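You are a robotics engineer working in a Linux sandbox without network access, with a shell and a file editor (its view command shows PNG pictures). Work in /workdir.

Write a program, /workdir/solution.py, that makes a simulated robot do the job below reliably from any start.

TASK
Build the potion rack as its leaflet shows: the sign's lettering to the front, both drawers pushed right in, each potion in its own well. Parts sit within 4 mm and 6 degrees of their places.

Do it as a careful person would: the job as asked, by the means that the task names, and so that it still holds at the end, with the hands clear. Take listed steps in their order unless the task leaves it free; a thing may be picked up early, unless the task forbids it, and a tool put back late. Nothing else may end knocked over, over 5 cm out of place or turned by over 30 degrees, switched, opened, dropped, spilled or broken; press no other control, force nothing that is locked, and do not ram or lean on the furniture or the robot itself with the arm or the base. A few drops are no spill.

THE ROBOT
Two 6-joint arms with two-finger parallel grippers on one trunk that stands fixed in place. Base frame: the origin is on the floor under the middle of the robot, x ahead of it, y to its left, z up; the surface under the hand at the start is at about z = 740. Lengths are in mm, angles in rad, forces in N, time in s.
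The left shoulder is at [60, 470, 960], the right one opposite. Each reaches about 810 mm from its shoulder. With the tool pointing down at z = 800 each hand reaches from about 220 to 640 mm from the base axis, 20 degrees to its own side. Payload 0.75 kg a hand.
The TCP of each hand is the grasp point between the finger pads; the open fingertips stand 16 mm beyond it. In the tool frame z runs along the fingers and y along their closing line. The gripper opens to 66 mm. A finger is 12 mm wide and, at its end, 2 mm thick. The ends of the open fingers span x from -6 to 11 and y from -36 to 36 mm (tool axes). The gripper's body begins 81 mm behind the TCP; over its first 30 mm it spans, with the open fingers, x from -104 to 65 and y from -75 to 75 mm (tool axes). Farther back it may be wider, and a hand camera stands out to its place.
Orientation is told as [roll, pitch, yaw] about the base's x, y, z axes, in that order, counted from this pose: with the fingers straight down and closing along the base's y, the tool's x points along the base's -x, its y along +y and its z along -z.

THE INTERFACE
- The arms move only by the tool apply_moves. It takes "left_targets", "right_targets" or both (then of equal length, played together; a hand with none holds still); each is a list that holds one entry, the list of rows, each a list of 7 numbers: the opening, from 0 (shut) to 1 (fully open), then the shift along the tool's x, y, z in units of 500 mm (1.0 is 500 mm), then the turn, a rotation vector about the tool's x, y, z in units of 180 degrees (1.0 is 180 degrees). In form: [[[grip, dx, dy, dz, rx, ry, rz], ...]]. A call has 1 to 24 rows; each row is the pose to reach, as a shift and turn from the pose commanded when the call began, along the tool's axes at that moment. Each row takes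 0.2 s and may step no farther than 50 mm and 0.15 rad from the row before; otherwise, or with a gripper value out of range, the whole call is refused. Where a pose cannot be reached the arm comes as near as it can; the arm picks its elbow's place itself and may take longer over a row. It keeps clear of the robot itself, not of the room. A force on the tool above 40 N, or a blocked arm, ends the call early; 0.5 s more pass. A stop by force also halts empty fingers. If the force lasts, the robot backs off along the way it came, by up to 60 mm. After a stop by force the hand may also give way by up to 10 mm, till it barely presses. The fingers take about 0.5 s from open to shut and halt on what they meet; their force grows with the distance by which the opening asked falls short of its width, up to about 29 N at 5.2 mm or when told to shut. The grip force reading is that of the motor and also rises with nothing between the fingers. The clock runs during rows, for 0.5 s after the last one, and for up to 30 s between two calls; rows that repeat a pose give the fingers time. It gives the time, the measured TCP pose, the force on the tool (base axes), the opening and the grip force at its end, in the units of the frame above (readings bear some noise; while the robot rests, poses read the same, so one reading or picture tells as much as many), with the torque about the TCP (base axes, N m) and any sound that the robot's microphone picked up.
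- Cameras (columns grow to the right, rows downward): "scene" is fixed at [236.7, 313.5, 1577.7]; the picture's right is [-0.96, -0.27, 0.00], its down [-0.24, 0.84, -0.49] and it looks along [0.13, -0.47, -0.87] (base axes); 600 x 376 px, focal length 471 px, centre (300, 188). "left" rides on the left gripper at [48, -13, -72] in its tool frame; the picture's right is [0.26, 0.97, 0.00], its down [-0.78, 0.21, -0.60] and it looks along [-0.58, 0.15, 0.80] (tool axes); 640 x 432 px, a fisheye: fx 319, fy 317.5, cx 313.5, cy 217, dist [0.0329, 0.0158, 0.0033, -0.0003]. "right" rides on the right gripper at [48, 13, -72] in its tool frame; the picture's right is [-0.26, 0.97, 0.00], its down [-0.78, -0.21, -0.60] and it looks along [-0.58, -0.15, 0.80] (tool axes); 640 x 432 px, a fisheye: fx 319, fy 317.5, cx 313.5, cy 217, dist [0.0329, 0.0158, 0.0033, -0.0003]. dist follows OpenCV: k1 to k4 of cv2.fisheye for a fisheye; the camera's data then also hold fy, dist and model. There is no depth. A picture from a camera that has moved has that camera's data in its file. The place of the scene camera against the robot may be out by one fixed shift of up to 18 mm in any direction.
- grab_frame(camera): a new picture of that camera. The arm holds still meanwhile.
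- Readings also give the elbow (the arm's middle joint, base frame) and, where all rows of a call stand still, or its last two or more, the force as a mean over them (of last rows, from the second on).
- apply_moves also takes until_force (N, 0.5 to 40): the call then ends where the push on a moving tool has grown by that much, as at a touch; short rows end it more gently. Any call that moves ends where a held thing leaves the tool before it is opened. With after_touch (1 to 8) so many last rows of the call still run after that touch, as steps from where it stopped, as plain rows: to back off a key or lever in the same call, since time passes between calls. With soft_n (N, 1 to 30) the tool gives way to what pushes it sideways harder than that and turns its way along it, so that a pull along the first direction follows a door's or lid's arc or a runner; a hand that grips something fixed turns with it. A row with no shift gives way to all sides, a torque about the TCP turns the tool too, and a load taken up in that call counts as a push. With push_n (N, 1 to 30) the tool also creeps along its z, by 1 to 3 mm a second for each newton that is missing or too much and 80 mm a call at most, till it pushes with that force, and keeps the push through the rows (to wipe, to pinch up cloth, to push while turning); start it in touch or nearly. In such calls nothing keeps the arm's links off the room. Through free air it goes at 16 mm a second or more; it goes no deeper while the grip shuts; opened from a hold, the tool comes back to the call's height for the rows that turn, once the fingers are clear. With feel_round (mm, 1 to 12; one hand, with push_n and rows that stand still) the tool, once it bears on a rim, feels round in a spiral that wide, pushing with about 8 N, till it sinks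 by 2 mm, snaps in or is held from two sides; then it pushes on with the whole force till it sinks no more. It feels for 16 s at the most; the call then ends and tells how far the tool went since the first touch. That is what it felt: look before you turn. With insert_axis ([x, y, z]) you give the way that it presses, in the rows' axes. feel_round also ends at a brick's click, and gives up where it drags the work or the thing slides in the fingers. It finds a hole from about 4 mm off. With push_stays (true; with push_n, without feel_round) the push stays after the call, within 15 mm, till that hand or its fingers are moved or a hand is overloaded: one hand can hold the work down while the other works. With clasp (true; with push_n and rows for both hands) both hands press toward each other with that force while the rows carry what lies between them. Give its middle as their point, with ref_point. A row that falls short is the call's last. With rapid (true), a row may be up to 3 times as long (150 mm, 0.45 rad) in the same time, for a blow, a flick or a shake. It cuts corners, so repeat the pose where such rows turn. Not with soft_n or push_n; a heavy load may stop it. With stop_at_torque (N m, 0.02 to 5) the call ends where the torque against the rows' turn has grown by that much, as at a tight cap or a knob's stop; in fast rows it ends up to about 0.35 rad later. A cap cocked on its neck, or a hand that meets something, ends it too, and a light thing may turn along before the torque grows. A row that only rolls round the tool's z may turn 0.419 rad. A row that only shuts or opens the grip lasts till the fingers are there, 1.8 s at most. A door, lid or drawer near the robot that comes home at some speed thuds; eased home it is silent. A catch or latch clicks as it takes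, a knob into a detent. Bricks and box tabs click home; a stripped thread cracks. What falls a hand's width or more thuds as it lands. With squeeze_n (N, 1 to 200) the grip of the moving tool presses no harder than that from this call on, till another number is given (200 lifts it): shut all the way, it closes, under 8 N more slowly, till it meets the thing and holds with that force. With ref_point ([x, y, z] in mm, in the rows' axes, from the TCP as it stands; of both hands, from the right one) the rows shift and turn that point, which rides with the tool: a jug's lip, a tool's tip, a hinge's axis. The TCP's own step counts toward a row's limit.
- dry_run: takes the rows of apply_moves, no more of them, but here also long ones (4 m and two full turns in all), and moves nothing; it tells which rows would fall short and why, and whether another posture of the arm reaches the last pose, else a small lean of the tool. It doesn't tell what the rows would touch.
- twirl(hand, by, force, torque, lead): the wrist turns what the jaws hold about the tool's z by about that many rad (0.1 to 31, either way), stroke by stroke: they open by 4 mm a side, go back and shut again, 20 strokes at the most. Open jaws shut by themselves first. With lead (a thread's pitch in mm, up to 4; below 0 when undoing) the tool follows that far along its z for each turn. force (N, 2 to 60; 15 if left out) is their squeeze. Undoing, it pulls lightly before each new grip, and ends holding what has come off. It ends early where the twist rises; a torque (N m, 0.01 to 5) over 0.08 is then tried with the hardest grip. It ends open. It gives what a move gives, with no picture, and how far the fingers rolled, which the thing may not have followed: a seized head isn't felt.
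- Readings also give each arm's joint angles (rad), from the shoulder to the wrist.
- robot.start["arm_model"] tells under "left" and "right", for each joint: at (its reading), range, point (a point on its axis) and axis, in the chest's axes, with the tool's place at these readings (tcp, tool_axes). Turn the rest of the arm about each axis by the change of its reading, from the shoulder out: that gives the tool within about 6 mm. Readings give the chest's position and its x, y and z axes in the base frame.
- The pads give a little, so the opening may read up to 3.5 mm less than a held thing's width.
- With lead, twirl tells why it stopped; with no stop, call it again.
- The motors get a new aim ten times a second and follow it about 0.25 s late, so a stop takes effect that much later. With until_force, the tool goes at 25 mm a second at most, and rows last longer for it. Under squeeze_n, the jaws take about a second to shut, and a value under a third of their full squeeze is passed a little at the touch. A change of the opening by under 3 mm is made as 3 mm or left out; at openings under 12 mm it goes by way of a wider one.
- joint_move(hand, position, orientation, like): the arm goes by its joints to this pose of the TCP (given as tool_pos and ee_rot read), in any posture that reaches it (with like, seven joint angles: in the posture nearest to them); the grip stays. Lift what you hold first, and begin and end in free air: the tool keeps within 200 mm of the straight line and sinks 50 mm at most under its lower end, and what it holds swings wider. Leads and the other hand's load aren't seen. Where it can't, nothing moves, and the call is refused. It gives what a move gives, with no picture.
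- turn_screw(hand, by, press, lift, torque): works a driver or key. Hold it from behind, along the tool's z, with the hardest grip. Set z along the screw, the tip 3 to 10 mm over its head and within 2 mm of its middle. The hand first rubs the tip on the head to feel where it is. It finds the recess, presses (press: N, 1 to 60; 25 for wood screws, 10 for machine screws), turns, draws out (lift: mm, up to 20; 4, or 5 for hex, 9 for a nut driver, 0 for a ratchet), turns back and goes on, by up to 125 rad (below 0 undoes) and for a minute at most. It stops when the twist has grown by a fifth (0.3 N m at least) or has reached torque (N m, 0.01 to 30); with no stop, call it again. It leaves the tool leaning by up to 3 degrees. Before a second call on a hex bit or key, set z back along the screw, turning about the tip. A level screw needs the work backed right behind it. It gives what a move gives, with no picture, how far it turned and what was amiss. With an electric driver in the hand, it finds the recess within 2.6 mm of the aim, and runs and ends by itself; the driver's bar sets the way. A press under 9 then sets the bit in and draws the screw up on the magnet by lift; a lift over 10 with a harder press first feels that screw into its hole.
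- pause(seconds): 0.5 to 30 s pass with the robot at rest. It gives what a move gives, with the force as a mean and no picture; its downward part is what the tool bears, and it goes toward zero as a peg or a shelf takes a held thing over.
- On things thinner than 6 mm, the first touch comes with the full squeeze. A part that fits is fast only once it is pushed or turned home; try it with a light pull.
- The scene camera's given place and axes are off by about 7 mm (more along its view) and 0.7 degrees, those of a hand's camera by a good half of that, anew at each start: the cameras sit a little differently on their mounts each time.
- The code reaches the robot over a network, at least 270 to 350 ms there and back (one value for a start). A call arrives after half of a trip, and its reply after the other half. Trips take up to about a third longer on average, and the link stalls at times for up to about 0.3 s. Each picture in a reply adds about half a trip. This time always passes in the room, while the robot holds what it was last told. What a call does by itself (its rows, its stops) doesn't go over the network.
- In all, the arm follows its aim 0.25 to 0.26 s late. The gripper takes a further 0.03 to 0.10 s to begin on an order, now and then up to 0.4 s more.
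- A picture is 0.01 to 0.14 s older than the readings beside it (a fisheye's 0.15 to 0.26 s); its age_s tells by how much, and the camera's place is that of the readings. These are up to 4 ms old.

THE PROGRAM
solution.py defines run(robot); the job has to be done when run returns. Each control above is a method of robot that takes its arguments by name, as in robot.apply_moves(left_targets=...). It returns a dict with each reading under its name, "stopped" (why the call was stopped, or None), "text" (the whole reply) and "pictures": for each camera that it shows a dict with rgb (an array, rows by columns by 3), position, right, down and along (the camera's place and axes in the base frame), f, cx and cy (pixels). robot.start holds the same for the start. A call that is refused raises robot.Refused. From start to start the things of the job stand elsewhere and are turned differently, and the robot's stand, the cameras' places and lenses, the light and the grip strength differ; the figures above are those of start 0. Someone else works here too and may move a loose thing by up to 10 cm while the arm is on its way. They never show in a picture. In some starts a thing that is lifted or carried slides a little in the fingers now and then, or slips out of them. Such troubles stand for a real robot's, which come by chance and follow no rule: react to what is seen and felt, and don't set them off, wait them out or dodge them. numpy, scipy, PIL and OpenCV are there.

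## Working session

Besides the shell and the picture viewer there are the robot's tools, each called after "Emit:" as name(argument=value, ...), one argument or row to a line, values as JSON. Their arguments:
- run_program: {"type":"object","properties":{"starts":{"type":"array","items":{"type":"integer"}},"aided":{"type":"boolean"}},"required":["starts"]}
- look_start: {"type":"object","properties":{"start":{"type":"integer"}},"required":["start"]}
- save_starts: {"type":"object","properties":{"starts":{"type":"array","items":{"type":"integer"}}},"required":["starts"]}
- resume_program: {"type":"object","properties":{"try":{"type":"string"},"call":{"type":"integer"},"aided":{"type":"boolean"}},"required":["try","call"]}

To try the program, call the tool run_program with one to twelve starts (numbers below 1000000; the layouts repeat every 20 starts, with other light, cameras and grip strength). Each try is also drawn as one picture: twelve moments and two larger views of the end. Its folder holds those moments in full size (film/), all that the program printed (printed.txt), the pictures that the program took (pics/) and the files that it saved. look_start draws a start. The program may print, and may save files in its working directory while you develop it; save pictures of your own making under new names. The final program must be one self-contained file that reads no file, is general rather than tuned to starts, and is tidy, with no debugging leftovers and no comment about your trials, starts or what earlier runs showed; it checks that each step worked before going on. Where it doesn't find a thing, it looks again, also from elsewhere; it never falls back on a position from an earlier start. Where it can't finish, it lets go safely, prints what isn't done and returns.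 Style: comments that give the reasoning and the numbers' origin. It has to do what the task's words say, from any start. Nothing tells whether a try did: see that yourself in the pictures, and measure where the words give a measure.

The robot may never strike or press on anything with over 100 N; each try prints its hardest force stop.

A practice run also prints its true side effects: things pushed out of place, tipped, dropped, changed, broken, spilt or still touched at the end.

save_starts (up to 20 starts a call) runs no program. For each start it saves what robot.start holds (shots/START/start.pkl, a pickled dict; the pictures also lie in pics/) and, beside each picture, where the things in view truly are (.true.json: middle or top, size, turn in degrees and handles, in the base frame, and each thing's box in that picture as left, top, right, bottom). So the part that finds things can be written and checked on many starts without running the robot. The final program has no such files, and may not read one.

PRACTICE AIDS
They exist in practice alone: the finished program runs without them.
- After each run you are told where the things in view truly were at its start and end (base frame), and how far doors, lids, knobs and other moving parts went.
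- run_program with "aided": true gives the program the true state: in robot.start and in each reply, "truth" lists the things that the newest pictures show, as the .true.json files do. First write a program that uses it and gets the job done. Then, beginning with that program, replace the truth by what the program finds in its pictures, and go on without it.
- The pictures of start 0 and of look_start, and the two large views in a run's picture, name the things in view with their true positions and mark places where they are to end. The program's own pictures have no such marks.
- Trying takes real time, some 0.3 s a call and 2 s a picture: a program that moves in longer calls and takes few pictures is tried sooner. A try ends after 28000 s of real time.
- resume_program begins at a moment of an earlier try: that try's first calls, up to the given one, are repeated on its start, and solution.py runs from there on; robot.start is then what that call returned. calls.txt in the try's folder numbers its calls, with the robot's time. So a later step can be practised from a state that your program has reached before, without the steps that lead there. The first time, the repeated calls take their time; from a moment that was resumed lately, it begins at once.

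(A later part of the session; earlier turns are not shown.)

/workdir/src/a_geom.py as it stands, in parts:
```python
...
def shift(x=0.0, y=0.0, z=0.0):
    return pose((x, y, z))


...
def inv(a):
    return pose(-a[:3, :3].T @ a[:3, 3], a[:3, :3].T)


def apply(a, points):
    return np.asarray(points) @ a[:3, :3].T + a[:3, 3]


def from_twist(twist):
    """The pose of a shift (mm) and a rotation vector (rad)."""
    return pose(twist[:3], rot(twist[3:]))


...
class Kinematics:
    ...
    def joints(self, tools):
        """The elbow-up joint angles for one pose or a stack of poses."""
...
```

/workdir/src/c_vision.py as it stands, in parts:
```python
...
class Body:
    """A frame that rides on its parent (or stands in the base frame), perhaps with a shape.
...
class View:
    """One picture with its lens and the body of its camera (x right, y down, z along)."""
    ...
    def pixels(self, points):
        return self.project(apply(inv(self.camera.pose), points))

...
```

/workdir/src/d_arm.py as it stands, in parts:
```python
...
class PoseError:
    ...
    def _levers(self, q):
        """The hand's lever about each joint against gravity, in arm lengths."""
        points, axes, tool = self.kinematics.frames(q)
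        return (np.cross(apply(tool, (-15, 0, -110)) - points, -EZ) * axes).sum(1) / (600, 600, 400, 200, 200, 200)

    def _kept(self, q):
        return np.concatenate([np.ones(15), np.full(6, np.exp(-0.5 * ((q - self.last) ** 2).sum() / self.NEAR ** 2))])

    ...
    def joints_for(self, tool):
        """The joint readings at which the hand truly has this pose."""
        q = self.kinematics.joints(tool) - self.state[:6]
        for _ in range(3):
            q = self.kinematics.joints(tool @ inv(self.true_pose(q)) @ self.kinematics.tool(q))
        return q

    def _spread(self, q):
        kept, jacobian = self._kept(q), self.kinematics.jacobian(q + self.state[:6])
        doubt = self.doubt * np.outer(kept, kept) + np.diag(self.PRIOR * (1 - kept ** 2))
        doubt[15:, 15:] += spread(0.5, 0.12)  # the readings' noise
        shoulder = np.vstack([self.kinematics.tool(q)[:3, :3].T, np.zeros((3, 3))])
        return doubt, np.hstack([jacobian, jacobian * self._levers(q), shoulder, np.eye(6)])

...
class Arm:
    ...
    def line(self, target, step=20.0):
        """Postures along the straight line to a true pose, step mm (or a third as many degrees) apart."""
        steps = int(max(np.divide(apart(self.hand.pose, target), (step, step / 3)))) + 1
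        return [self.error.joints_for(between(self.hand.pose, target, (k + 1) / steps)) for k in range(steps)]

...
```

Emit:
resume_program(
  try="012_start7",
  call=149,
  aided=true,
)

```text
start 7: the program ran to its end; ended at 431 s after 94 calls; force stops 0; side effects: none; picture: runs/013_start7/film.png
truly, at the start (base frame, mm): stepped side middle [518.0, 276.0, 831.0], turned 0.0 degrees; bottle tread middle [378.0, 245.0, 756.0], turned -90.0 degrees; herb drawer middle [422.0, -151.0, 766.0], turned -80.0 degrees; stepped side middle [458.0, 264.0, 831.0], turned -180.0 degrees; bottle tread middle [300.0, 245.0, 756.0], turned -90.0 degrees; herb drawer middle [422.0, -248.0, 766.0], turned -105.0 degrees; drawer divider middle [488.0, 168.0, 773.0], turned -90.0 degrees; potions sign middle [521.0, -202.0, 769.0], turned -90.0 degrees; red potion middle [328.0, -227.0, 774.0], turned -90.0 degrees; yellow potion middle [328.0, -115.0, 774.0], turned -90.0 degrees; blue potion middle [303.0, -283.0, 774.0], turned -90.0 degrees; green potion middle [303.0, -171.0, 774.0], turned -90.0 degrees; potion rack plinth middle [428.0, 20.0, 764.0], turned -90.0 degrees; potion rack board middle [403.0, 20.0, 750.0], turned -90.0 degrees; potion rack leaflet middle [687.0, -77.0, 873.0], turned -84.0 degrees
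truly, at the end (base frame, mm): stepped side middle [433.0, 87.0, 837.0], turned -90.0 degrees; bottle tread middle [398.0, 20.0, 812.0], turned -90.0 degrees; herb drawer middle [421.0, -151.0, 766.0], turned -80.0 degrees; stepped side middle [433.0, -46.0, 837.0], turned -90.0 degrees; bottle tread middle [442.0, 20.0, 854.0], turned 90.0 degrees; herb drawer middle [422.0, -248.0, 766.0], turned -105.0 degrees; drawer divider middle [414.0, 20.0, 780.0], turned -90.0 degrees; potions sign middle [477.0, 21.0, 919.0], turned -90.0 degrees; red potion middle [328.0, -227.0, 774.0], turned -90.0 degrees; yellow potion middle [328.0, -115.0, 774.0], turned -90.0 degrees; blue potion middle [303.0, -283.0, 774.0], turned -90.0 degrees; green potion middle [303.0, -171.0, 774.0], turned -90.0 degrees; potion rack plinth middle [427.0, 20.0, 764.0], turned -90.0 degrees; potion rack board middle [403.0, 20.0, 750.0], turned -90.0 degrees; potion rack leaflet middle [687.0, -77.0, 873.0], turned -84.0 degrees
] now[-0.2 -1.2  1.8 -0.1 -0.   0.1] F[-5.  -5.1  0.3] depth 17.5
      lean222 cmd[0.  2.  0.  0.  1.5 0. ] now[-2.4  1.4 -2.4 -0.4  1.3  0.2] F[1.6 1.3 0.4] depth 21.7
      lean223 cmd[ 0.  -2.   0.   0.  -1.5  0. ] now[ 8.9 -1.5 27.8  2.6 -3.7 -0.7] F[ 2.3 -1.5 12.3] depth -8.5
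      lean224 cmd[0. 0. 0. 0. 0. 0.] now[-0.3 -0.7  2.  -0.1 -0.4  0.2] F[-2.9 -2.3  0.5] depth 17.3
   look225 r ok=True rack=54,1.00 hand[-0.   0.5  0.  -0.   0.1  0.1] sign=62,0.67 w=4.8 at[ 49.8  -0.7 151.9   0.2  -0.3   0.3] err[ 0.7 -0.7  1.9]
      lean226 cmd[2.  0.  0.  1.5 0.  0. ] now[-0.7  2.1  1.1  1.4 -0.1  0.2] F[2.4 2.4 9.1] depth 18.2
      lean227 cmd[-2.   0.   0.  -1.5  0.   0. ] now[-3.3  0.6  1.9 -1.3  0.   0.1] F[-2.  -2.2  2.9] depth 17.4
      lean228 cmd[0. 0. 0. 0. 0. 0.] now[-0.5  0.2  1.2  0.1 -0.1 -0. ] F[ 3.2  1.9 10. ] depth 18.1
      lean229 cmd[0.  2.  0.  0.  1.5 0. ] now[-2.5  2.3 -3.   0.1  1.3  0.2] F[2.1 1.6 9. ] depth 22.3
      lean230 cmd[ 0.  -2.   0.   0.  -1.5  0. ] now[10.1 -0.3 30.2  3.  -4.3 -0.9] F[ 4.6  0.  15. ] depth -10.9
      lean231 cmd[0. 0. 0. 0. 0. 0.] now[-0.6  0.7  1.3 -0.  -0.3  0.4] F[ 0.1 -0.8  5. ] depth 18.0
   look232 r ok=True rack=57,1.00 hand[ 0.1 -0.1 -0.2  0.   0.   0. ] sign=59,0.65 w=4.8 at[ 50.1   0.7 151.5   0.3  -0.3   0.2] err[-0.  -0.4  1.5]
      lean233 cmd[2.  0.  0.  1.5 0.  0. ] now[-0.4  1.6  1.4  1.4  0.1 -0.1] F[ 1.9  1.5 13.1] depth 17.9
      lean234 cmd[-2.   0.   0.  -1.5  0.   0. ] now[-3.8 -0.6 -6.7 -1.6  0.4  0.2] F[ 0.1 -1.4  4.7] depth 26.0
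      lean235 cmd[0. 0. 0. 0. 0. 0.] now[-0.4  0.3  1.6 -0.1 -0.   0.2] F[ 1.9  1.3 12. ] depth 17.7
      lean236 cmd[0.  2.  0.  0.  1.5 0. ] now[-1.  -1.   1.7  0.2  1.   0.1] F[-0.4 -2.   9.8] depth 17.6
      lean237 cmd[ 0.  -2.   0.   0.  -1.5  0. ] now[ 7.8 -2.4 25.6  2.4 -3.3 -0.7] F[ 2.2 -2.6 16.7] depth -6.3
      lean238 cmd[0. 0. 0. 0. 0. 0.] now[-3.2  1.  -6.5 -0.3  0.7  0.5] F[ 2.9  2.4 12. ] depth 25.8
   look239 r ok=True rack=79,0.41 hand[-0.6 -0.2  0.2 -0.1 -0.1 -0. ] sign=58,0.51 w=4.8 at[ 47.6   1.9 143.8  -0.3   0.8   0.3] err[-2.1  0.  -6.2] tread:30,0.22 tread:57,0.09
      lean240 cmd[-3.   1.1 -6.  -0.3  0.8  0.3] now[-1.7  2.1  2.   0.3  0.3  0.4] F[2.2 1.4 3.6] depth 17.3
    seating -> True [-1.7  2.1  2.   0.3  0.3  0.4]
   look243 r ok=True rack=87,0.99 hand[ 1.3 -0.5 -1.3  0.1  0.1  0.1] sign=68,0.95 at[ 50.3   4.7 148.9   0.3   0.2   0.2] err[ 1.3  3.6 -1.1]
MISHAP the sign doesn't sit right
real 94.09347486495972
```

```bash
cd /workdir/runs/013_start7; cut -c1-200 printed.txt | head -64; sed -n 60,100p calls.txt | tr '\n' ';'; ls
```

```text
== checkpoint 149
[149] pick_up sign R 0.3 p[ 0 0 27] z[-0 5 -9] cam[-0 -9 -5] str496
   look152 r ok=True rack=59,0.97 hand[ 7.8  2.5 -0.2 -0.6 -0.6  0. ] sign=48,0.83 at[  93.8 -223.2   -0.2    0.2    0.9    0.1] err[ 1.1 -1.2 -0.2]
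   look154 r ok=True rack=43,0.95 hand[-0.1 -0.  -0.2 -0.  -0.  -0.1] sign=127,0.99 at[  93.7 -223.5   -0.3    0.2    1.4    0.1] err[ 1.1 -1.6 -0.3]
   look158 r ok=True rack=30,1.00 hand[-0.3  0.4  0.1  0.  -0.1  0. ] sign=58,0.55 w=4.8 at[  92.  -224.    31.4   -0.9    1.8    0.6] err[ 0.6 -1.7 -0.6]
   look160 r ok=True rack=99,0.98 hand[ 0.8 -0.6 -1.8 -0.6 -0.4  0.2] sign=56,0.64 w=4.8 at[-99.9  -1.9 211.4   0.9   0.9   0. ] err[ 0.4 -0.3  1.4]
view 0.20929101614223578
   look163 l ok=True rack=67,0.73 hand[-0.   1.3  0.2  0.6 -0.1 -0.3] sign=167,0.96 at[-100.4   -1.4  212.6    1.3    0.6   -0.3] err[-0.2  0.2  0.6] divider:25,0.04
view 0.31492642468277565
   look165 l ok=True rack=2,0.54 hand[-1.4  0.5 -1.   0.   0.1 -0.2] sign=192,0.97 at[-100.7   -1.6  213.1    1.4    0.2   -0.3] err[ 0.3 -0.1  1.1]
view 0.35684754353365045
   look167 l ok=True rack=60,0.85 hand[ 2.   1.3 -0.3  0.2 -0.2 -0.2] sign=150,0.97 at[-101.2   -0.7  214.2    1.4    0.2   -0.3] err[-0.1  0.8  1.2] side:19,0.37 divider:27,0.11 green potion:17,0.48
[170] seat sign R 2.6 p[ 0 0 27] z[ 0 5 -9] cam[ 0 -9 -5] str591 pivot[-3.  0.  0.] entry[  2.2   0.   19.3   0.  -10.    0. ]
   look173 r ok=True rack=67,1.00 hand[ 1.5 -0.2  1.2 -0.4 -0.   0.2] sign=58,0.68 w=4.8 at[ 54.2  -3.5 185.1   0.1  -9.2   0.3] err[-0.  -0.6  2.9]
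   look175 r ok=True rack=66,1.00 hand[ 0.   0.1  0.  -0.1 -0.1  0. ] sign=56,0.70 w=4.8 at[ 52.5  -0.3 175.2  -0.1  -9.8  -0.3] err[ 0.1 -1.3  1.9]
      lean178 cmd[  2.2   0.   19.3   0.  -10.    0. ] now[ 1.1 -0.1 18.1  0.1 -9.9  0.3] F[-1.  -1.1 -0.7] depth 1.2
    sweep (array([-1., -0., -0.]), 2.5, 3) [ 1.1 -0.1 18.1  0.1 -9.9  0.3]
      lean179 cmd[  0.2   0.   18.1   0.  -10.    0. ] now[-0.  -1.1 14.1 -0.3 -9.6  0.3] F[2.9 3.1 1.2] depth 5.2
   look180 r ok=True rack=64,1.00 hand[0.1 0.  0.4 0.  0.  0. ] sign=56,0.71 w=4.8 at[ 50.7  -1.5 163.8  -0.5  -9.8   0.2] err[ 0.3 -1.3  1.5]
      lean181 cmd[0.2 0.  9.4 0.  0.  0. ] now[ 0.8  2.3 20.3  1.1 -1.3  0.3] F[2.4 0.6 4.5] depth -1.0
      lean182 cmd[0. 0. 0. 0. 0. 0.] now[ 1.6  2.8 21.5  1.9 -1.2  0.1] F[ 2.1  1.5 12.6] depth -2.2
   look183 r ok=True rack=60,1.00 hand[ 0.1 -0.5 -0.2  0.  -0.1  0.2] sign=62,0.65 w=4.8 at[ 52.5   2.1 171.6   0.6  -1.1   0.2] err[ 0.2 -1.1  1.6]
      lean184 cmd[2.  0.  0.  1.5 0.  0. ] now[ 2.   2.4 21.7  3.1 -1.4  0.1] F[-3.5 -3.3  8.7] depth -2.4
      lean185 cmd[-2.   0.   0.  -1.5  0.   0. ] now[ 1.7  0.3 21.7  0.5 -1.5 -0.1] F[-3.3 -4.3  7.6] depth -2.4
      lean186 cmd[0. 0. 0. 0. 0. 0.] now[ 0.7  2.9 16.1  1.4 -0.8  0.1] F[ 5.9  3.6 13.2] depth 3.2
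      lean187 cmd[0.  2.  0.  0.  1.5 0. ] now[ 0.7  2.8 16.2  1.4  0.3  0.1] F[-3.9 -4.8  6.9] depth 3.1
      lean188 cmd[ 0.  -2.   0.   0.  -1.5  0. ] now[ 0.6  0.6 15.8  1.7 -2.  -0.4] F[ 3.1  1.5 12. ] depth 3.5
      lean189 cmd[0. 0. 0. 0. 0. 0.] now[ 0.7  0.8 15.9  1.2 -1.   0.2] F[ 0.2 -0.5  7.2] depth 3.4
   look190 r ok=True rack=64,0.98 hand[ 0.1  0.   0.2 -0.  -0.   0. ] sign=49,0.71 w=4.8 at[ 51.    2.6 165.2   4.3  -0.6  -0.3] err[ 0.8 -0.9  1.1]
      lean191 cmd[2.  0.  0.  1.5 0.  0. ] now[ 0.9  3.3 15.1  3.  -0.6 -0.1] F[ 1.9  3.3 14.2] depth 4.2
      lean192 cmd[-2.   0.   0.  -1.5  0.   0. ] now[-2.3  1.7  8.1  0.  -0.4  0. ] F[ 4.1  1.8 11.3] depth 11.2
      lean193 cmd[0. 0. 0. 0. 0. 0.] now[-0.9  2.4  7.4  0.7 -0.3  0.2] F[ 2.4  1.6 11.6] depth 11.9
      lean194 cmd[0.  2.  0.  0.  1.5 0. ] now[-1.7 -1.   8.2  0.8  0.9  0.2] F[-1.3 -2.   6.1] depth 11.1
      lean195 cmd[ 0.  -2.   0.   0.  -1.5  0. ] now[ 7.2 -0.8 29.1  2.7 -3.5 -0.5] F[ 2.9 -1.3 14.2] depth -9.8
      lean196 cmd[0. 0. 0. 0. 0. 0.] now[-0.1  2.4  8.2  0.8 -0.9  0.3] F[ 1.3  1.8 12. ] depth 11.1
   look197 r ok=True rack=60,0.98 hand[ 0.2  0.4 -0.1 -0.  -0.2  0.1] sign=55,0.68 w=5.0 at[ 49.9   1.8 158.5  -0.3  -0.5   0.4] err[ 0.7 -0.1  0.5]
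      lean198 cmd[2.  0.  0.  1.5 0.  0. ] now[-0.2  2.   8.3  2.4 -0.1 -0.2] F[ 1.8  2.  14.3] depth 11.0
      lean199 cmd[-2.   0.   0.  -1.5  0.   0. ] now[-1.2  2.1  6.6 -0.3 -0.3  0.2] F[ 4.   1.3 14.3] depth 12.7
      lean200 cmd[0. 0. 0. 0. 0. 0.] now[-0.4 -2.   7.9  0.3 -0.2 -0.2] F[-3.6 -4.1 10.7] depth 11.4
      lean201 cmd[0.  2.  0.  0.  1.5 0. ] now[-2.6  4.   0.5  0.4  1.5  0.4] F[-2.2 -2.4  9.4] depth 18.8
      lean202 cmd[ 0.  -2.   0.   0.  -1.5  0. ] now[11.2 -1.  38.2  3.5 -4.8 -1. ] F[ 4.2 -0.3 19. ] depth -18.9
      lean203 cmd[0. 0. 0. 0. 0. 0.] now[-1.3 -0.2  7.9  0.6 -0.3  0.1] F[-4.8 -3.6  9.5] depth 11.4
   look204 r ok=True rack=58,1.00 hand[-0.2 -0.3  0.5 -0.   0.1 -0.1] sign=63,0.66 w=4.8 at[ 49.5   0.2 158.6   0.3  -0.3   0.5] err[0.4 0.1 0.6]
    seating -> False [-2.6 -0.1 53.9  1.3 -1.4  0.4]
   look207 r ok=True rack=66,0.53 hand[-0.1  4.4  2.4 -0.5  0.8 -0.1] sign=57,0.73 w=4.8 at[ 47.6  -2.2 188.6  -0.2  -9.5   0.3] err[-1.7  3.8  2.4] tread:38,0.14 tread:60,0.05
   look209 r ok=True rack=69,1.00 hand[ 0.4 -3.6 -1.7  0.2 -0.7  0.1] sign=58,0.72 w=4.8 at[ 57.   -1.7 176.6   1.1 -10.6  -0.1] err[-0.7  1.   1.2]
      lean212 cmd[  2.2   0.   19.3   0.  -10.    0. ] now[ 0.8  0.9 20.9  0.  -9.8  0.2] F[-1.1 -1.2 -0.5] depth -1.6
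    sweep (array([-1., -0., -0.]), 2.5, 3) [ 0.8  0.9 20.9  0.  -9.8  0.2]
      lean213 cmd[  0.2   0.   19.3   0.  -10.    0. ] now[-0.4 -0.4 17.6 -0.2 -9.5  0.3] F[2.7 3.5 0.5] depth 1.7
      lean214 cmd[ -1.8   0.   17.6   0.  -10.    0. ] now[-0.7 -1.  11.4 -0.4 -9.4 -0. ] F[4.9 4.1 2.2] depth 7.9
   look215 r ok=True rack=53,1.00 hand[-0.3 -0.3 -0.2 -0.  -0.1 -0.1] sign=59,0.71 w=4.8 at[ 50.   -0.4 162.1  -0.2  -9.3   0.3] err[-0.2  0.7  0.9]
      lean216 cmd[-1.8  0.   7.6  0.   0.   0. ] now[-1.3  2.9 18.3  0.9 -1.1  0.6] F[-0.2  1.   1.6] depth 1.0
      lean217 cmd[0. 0. 0. 0. 0. 0.] now[-1.5  1.2  9.6  0.5 -0.5  0.3] F[ 0.6 -0.2  1.6] depth 9.7
   look218 r ok=True rack=58,1.00 hand[ 0.4 -0.7  0.2 -0.1 -0.2  0.2] sign=60,0.66 w=4.8 at[ 49.7   0.5 159.3   0.4  -0.5  -0. ] err[ 0.6 -0.7  1.3]
      lean219 cmd[2.  0.  0.  1.5 0.  0. ] now[-0.5  1.3  1.6  1.3 -0.1  0.1] F[1.5 1.8 4.4] depth 17.7
      lean220 cmd[-2.   0.   0.  -1.5  0.   0. ] now[-2.6  0.1 -6.8 -1.7  0.4  0.3] F[ 1.4  1.9 -0.5] depth 26.1
      lean221 cmd[0. 0. 0. 0. 0. 0.] now[-0.2 -1.2  1.8 -0.1 -0.   0.1] F[-5.  -5.1  0.3] depth 17.5
      lean222 cmd[0.  2.  0.  0.  1.5 0. ] now[-2.4  1.4 -2.4 -0.4  1.3  0.2] F[1.6 1.3 0.4] depth 21.7
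      lean223 cmd[ 0.  -2.   0.   0.  -1.5  0. ] now[ 8.9 -1.5 27.8  2.6 -3.7 -0.7] F[ 2.3 -1.5 12.3] depth -8.5
      lean224 cmd[0. 0. 0. 0. 0. 0.] now[-0.3 -0.7  2.  -0.1 -0.4  0.2] F[-2.9 -2.3  0.5] depth 17.3
   look225 r ok=True rack=54,1.00 hand[-0.   0.5  0.  -0.   0.1  0.1] sign=62,0.67 w=4.8 at[ 49.8  -0.7 151.9   0.2  -0.3   0.3] err[ 0.7 -0.7  1.9]
      lean226 cmd[2.  0.  0.  1.5 0.  0. ] now[-0.7  2.1  1.1  1.4 -0.1  0.2] F[2.4 2.4 9.1] depth 18.2
      lean227 cmd[-2.   0.   0.  -1.5  0.   0. ] now[-3.3  0.6  1.9 -1.3  0.   0.1] F[-2.  -2.2  2.9] depth 17.4
      lean228 cmd[0. 0. 0. 0. 0. 0.] now[-0.5  0.2  1.2  0.1 -0.1 -0. ] F[ 3.2  1.9 10. ] depth 18.1
60 108.9 s apply_moves;61 111.7 s apply_moves;62 114.2 s apply_moves;63 114.5 s grab_frame;64 121.6 s apply_moves;65 125.2 s apply_moves;66 125.5 s grab_frame;67 127.7 s apply_moves;68 128.0 s grab_frame;69 129.9 s apply_moves;70 131.5 s apply_moves;71 133.5 s apply_moves;72 133.8 s grab_frame;73 139.6 s apply_moves;74 140.8 s apply_moves;75 141.1 s grab_frame;76 143.0 s apply_moves;77 143.3 s grab_frame;78 145.0 s apply_moves;79 146.6 s apply_moves;80 148.0 s apply_moves;81 149.4 s apply_moves;82 150.9 s apply_moves;83 151.2 s grab_frame;84 153.6 s apply_moves;85 155.7 s apply_moves;86 156.0 s grab_frame;87 157.8 s apply_moves;88 160.2 s apply_moves;89 162.6 s apply_moves;90 162.9 s grab_frame;91 175.1 s apply_moves;92 176.8 s apply_moves;93 177.1 s grab_frame;94 179.4 s apply_moves;95 179.7 s grab_frame;96 181.8 s apply_moves;97 183.3 s apply_moves;98 185.4 s apply_moves;99 185.7 s grab_frame;100 191.1 s apply_moves;calls.txt
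film
film.png
fit0152.jpg
fit0154.jpg
fit0158.jpg
fit0160.jpg
fit0163.jpg
fit0165.jpg
fit0167.jpg
fit0173.jpg
fit0175.jpg
fit0180.jpg
fit0183.jpg
fit0190.jpg
fit0197.jpg
fit0204.jpg
fit0207.jpg
fit0209.jpg
fit0215.jpg
fit0218.jpg
fit0225.jpg
fit0232.jpg
fit0239.jpg
fit0243.jpg
pics
printed.txt
sign163.pkl
sign165.pkl
sign167.pkl
solution.py
state149.pkl
```

```bash
cd /workdir && python3 - <<'E'
p='/workdir/src/d_arm.py';t=open(p).read()
a=t.index("        q = self.kinematics.joints(tool) - self.state[:6]");b=t.index("    def _spread")
t=t[:a]+'''        q = self.last
        for _ in range(4):
            state = self.state * self._kept(q)
            q = (self.kinematics.joints(shift(*-state[12:15]) @ tool @ inv(from_twist(state[15:])))
                 - state[:6] - state[6:12] * self._levers(q))
        return q

'''+t[b:]
open(p,'w').write(t)
E
cat > tmp/signrect.py <<'E'
from off import *
ims=[]
for n in (163,165,167):
    cam,part,pic=pickle.load(open(f'runs/013_start7/sign{n}.pkl','rb'))
    v=View(pic,Body('c',cam));S=10
    ys=np.arange(95,-5,-1/S);zs=np.arange(45,-6,-1/S);Y,Z=np.meshgrid(ys,zs)
    px=v.pixels(apply(part,np.stack([0*Y-3,Y,Z],-1))).astype('f4')
    im=cv2.remap(pic['rgb'][...,::-1].copy(),px,None,cv2.INTER_CUBIC)
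    im=(255*(im/255)**.6).astype('u1')
    for y in range(0,95,2): cv2.line(im,(int((95-y)*S),500),(int((95-y)*S),490 if y%10 else 470),(0,255,255))
    for y in (61.6,70.4): cv2.line(im,(int((95-y)*S),350),(int((95-y)*S),460),(255,0,255))
    for z in (0,8): cv2.line(im,(200,int((45-z)*S)),(230,int((45-z)*S)),(255,0,255))
    ims.append(im)
cv2.imwrite('tmp/m.png',np.vstack(ims))
E
./py tmp/signrect.py
```

```text
(no output)
```

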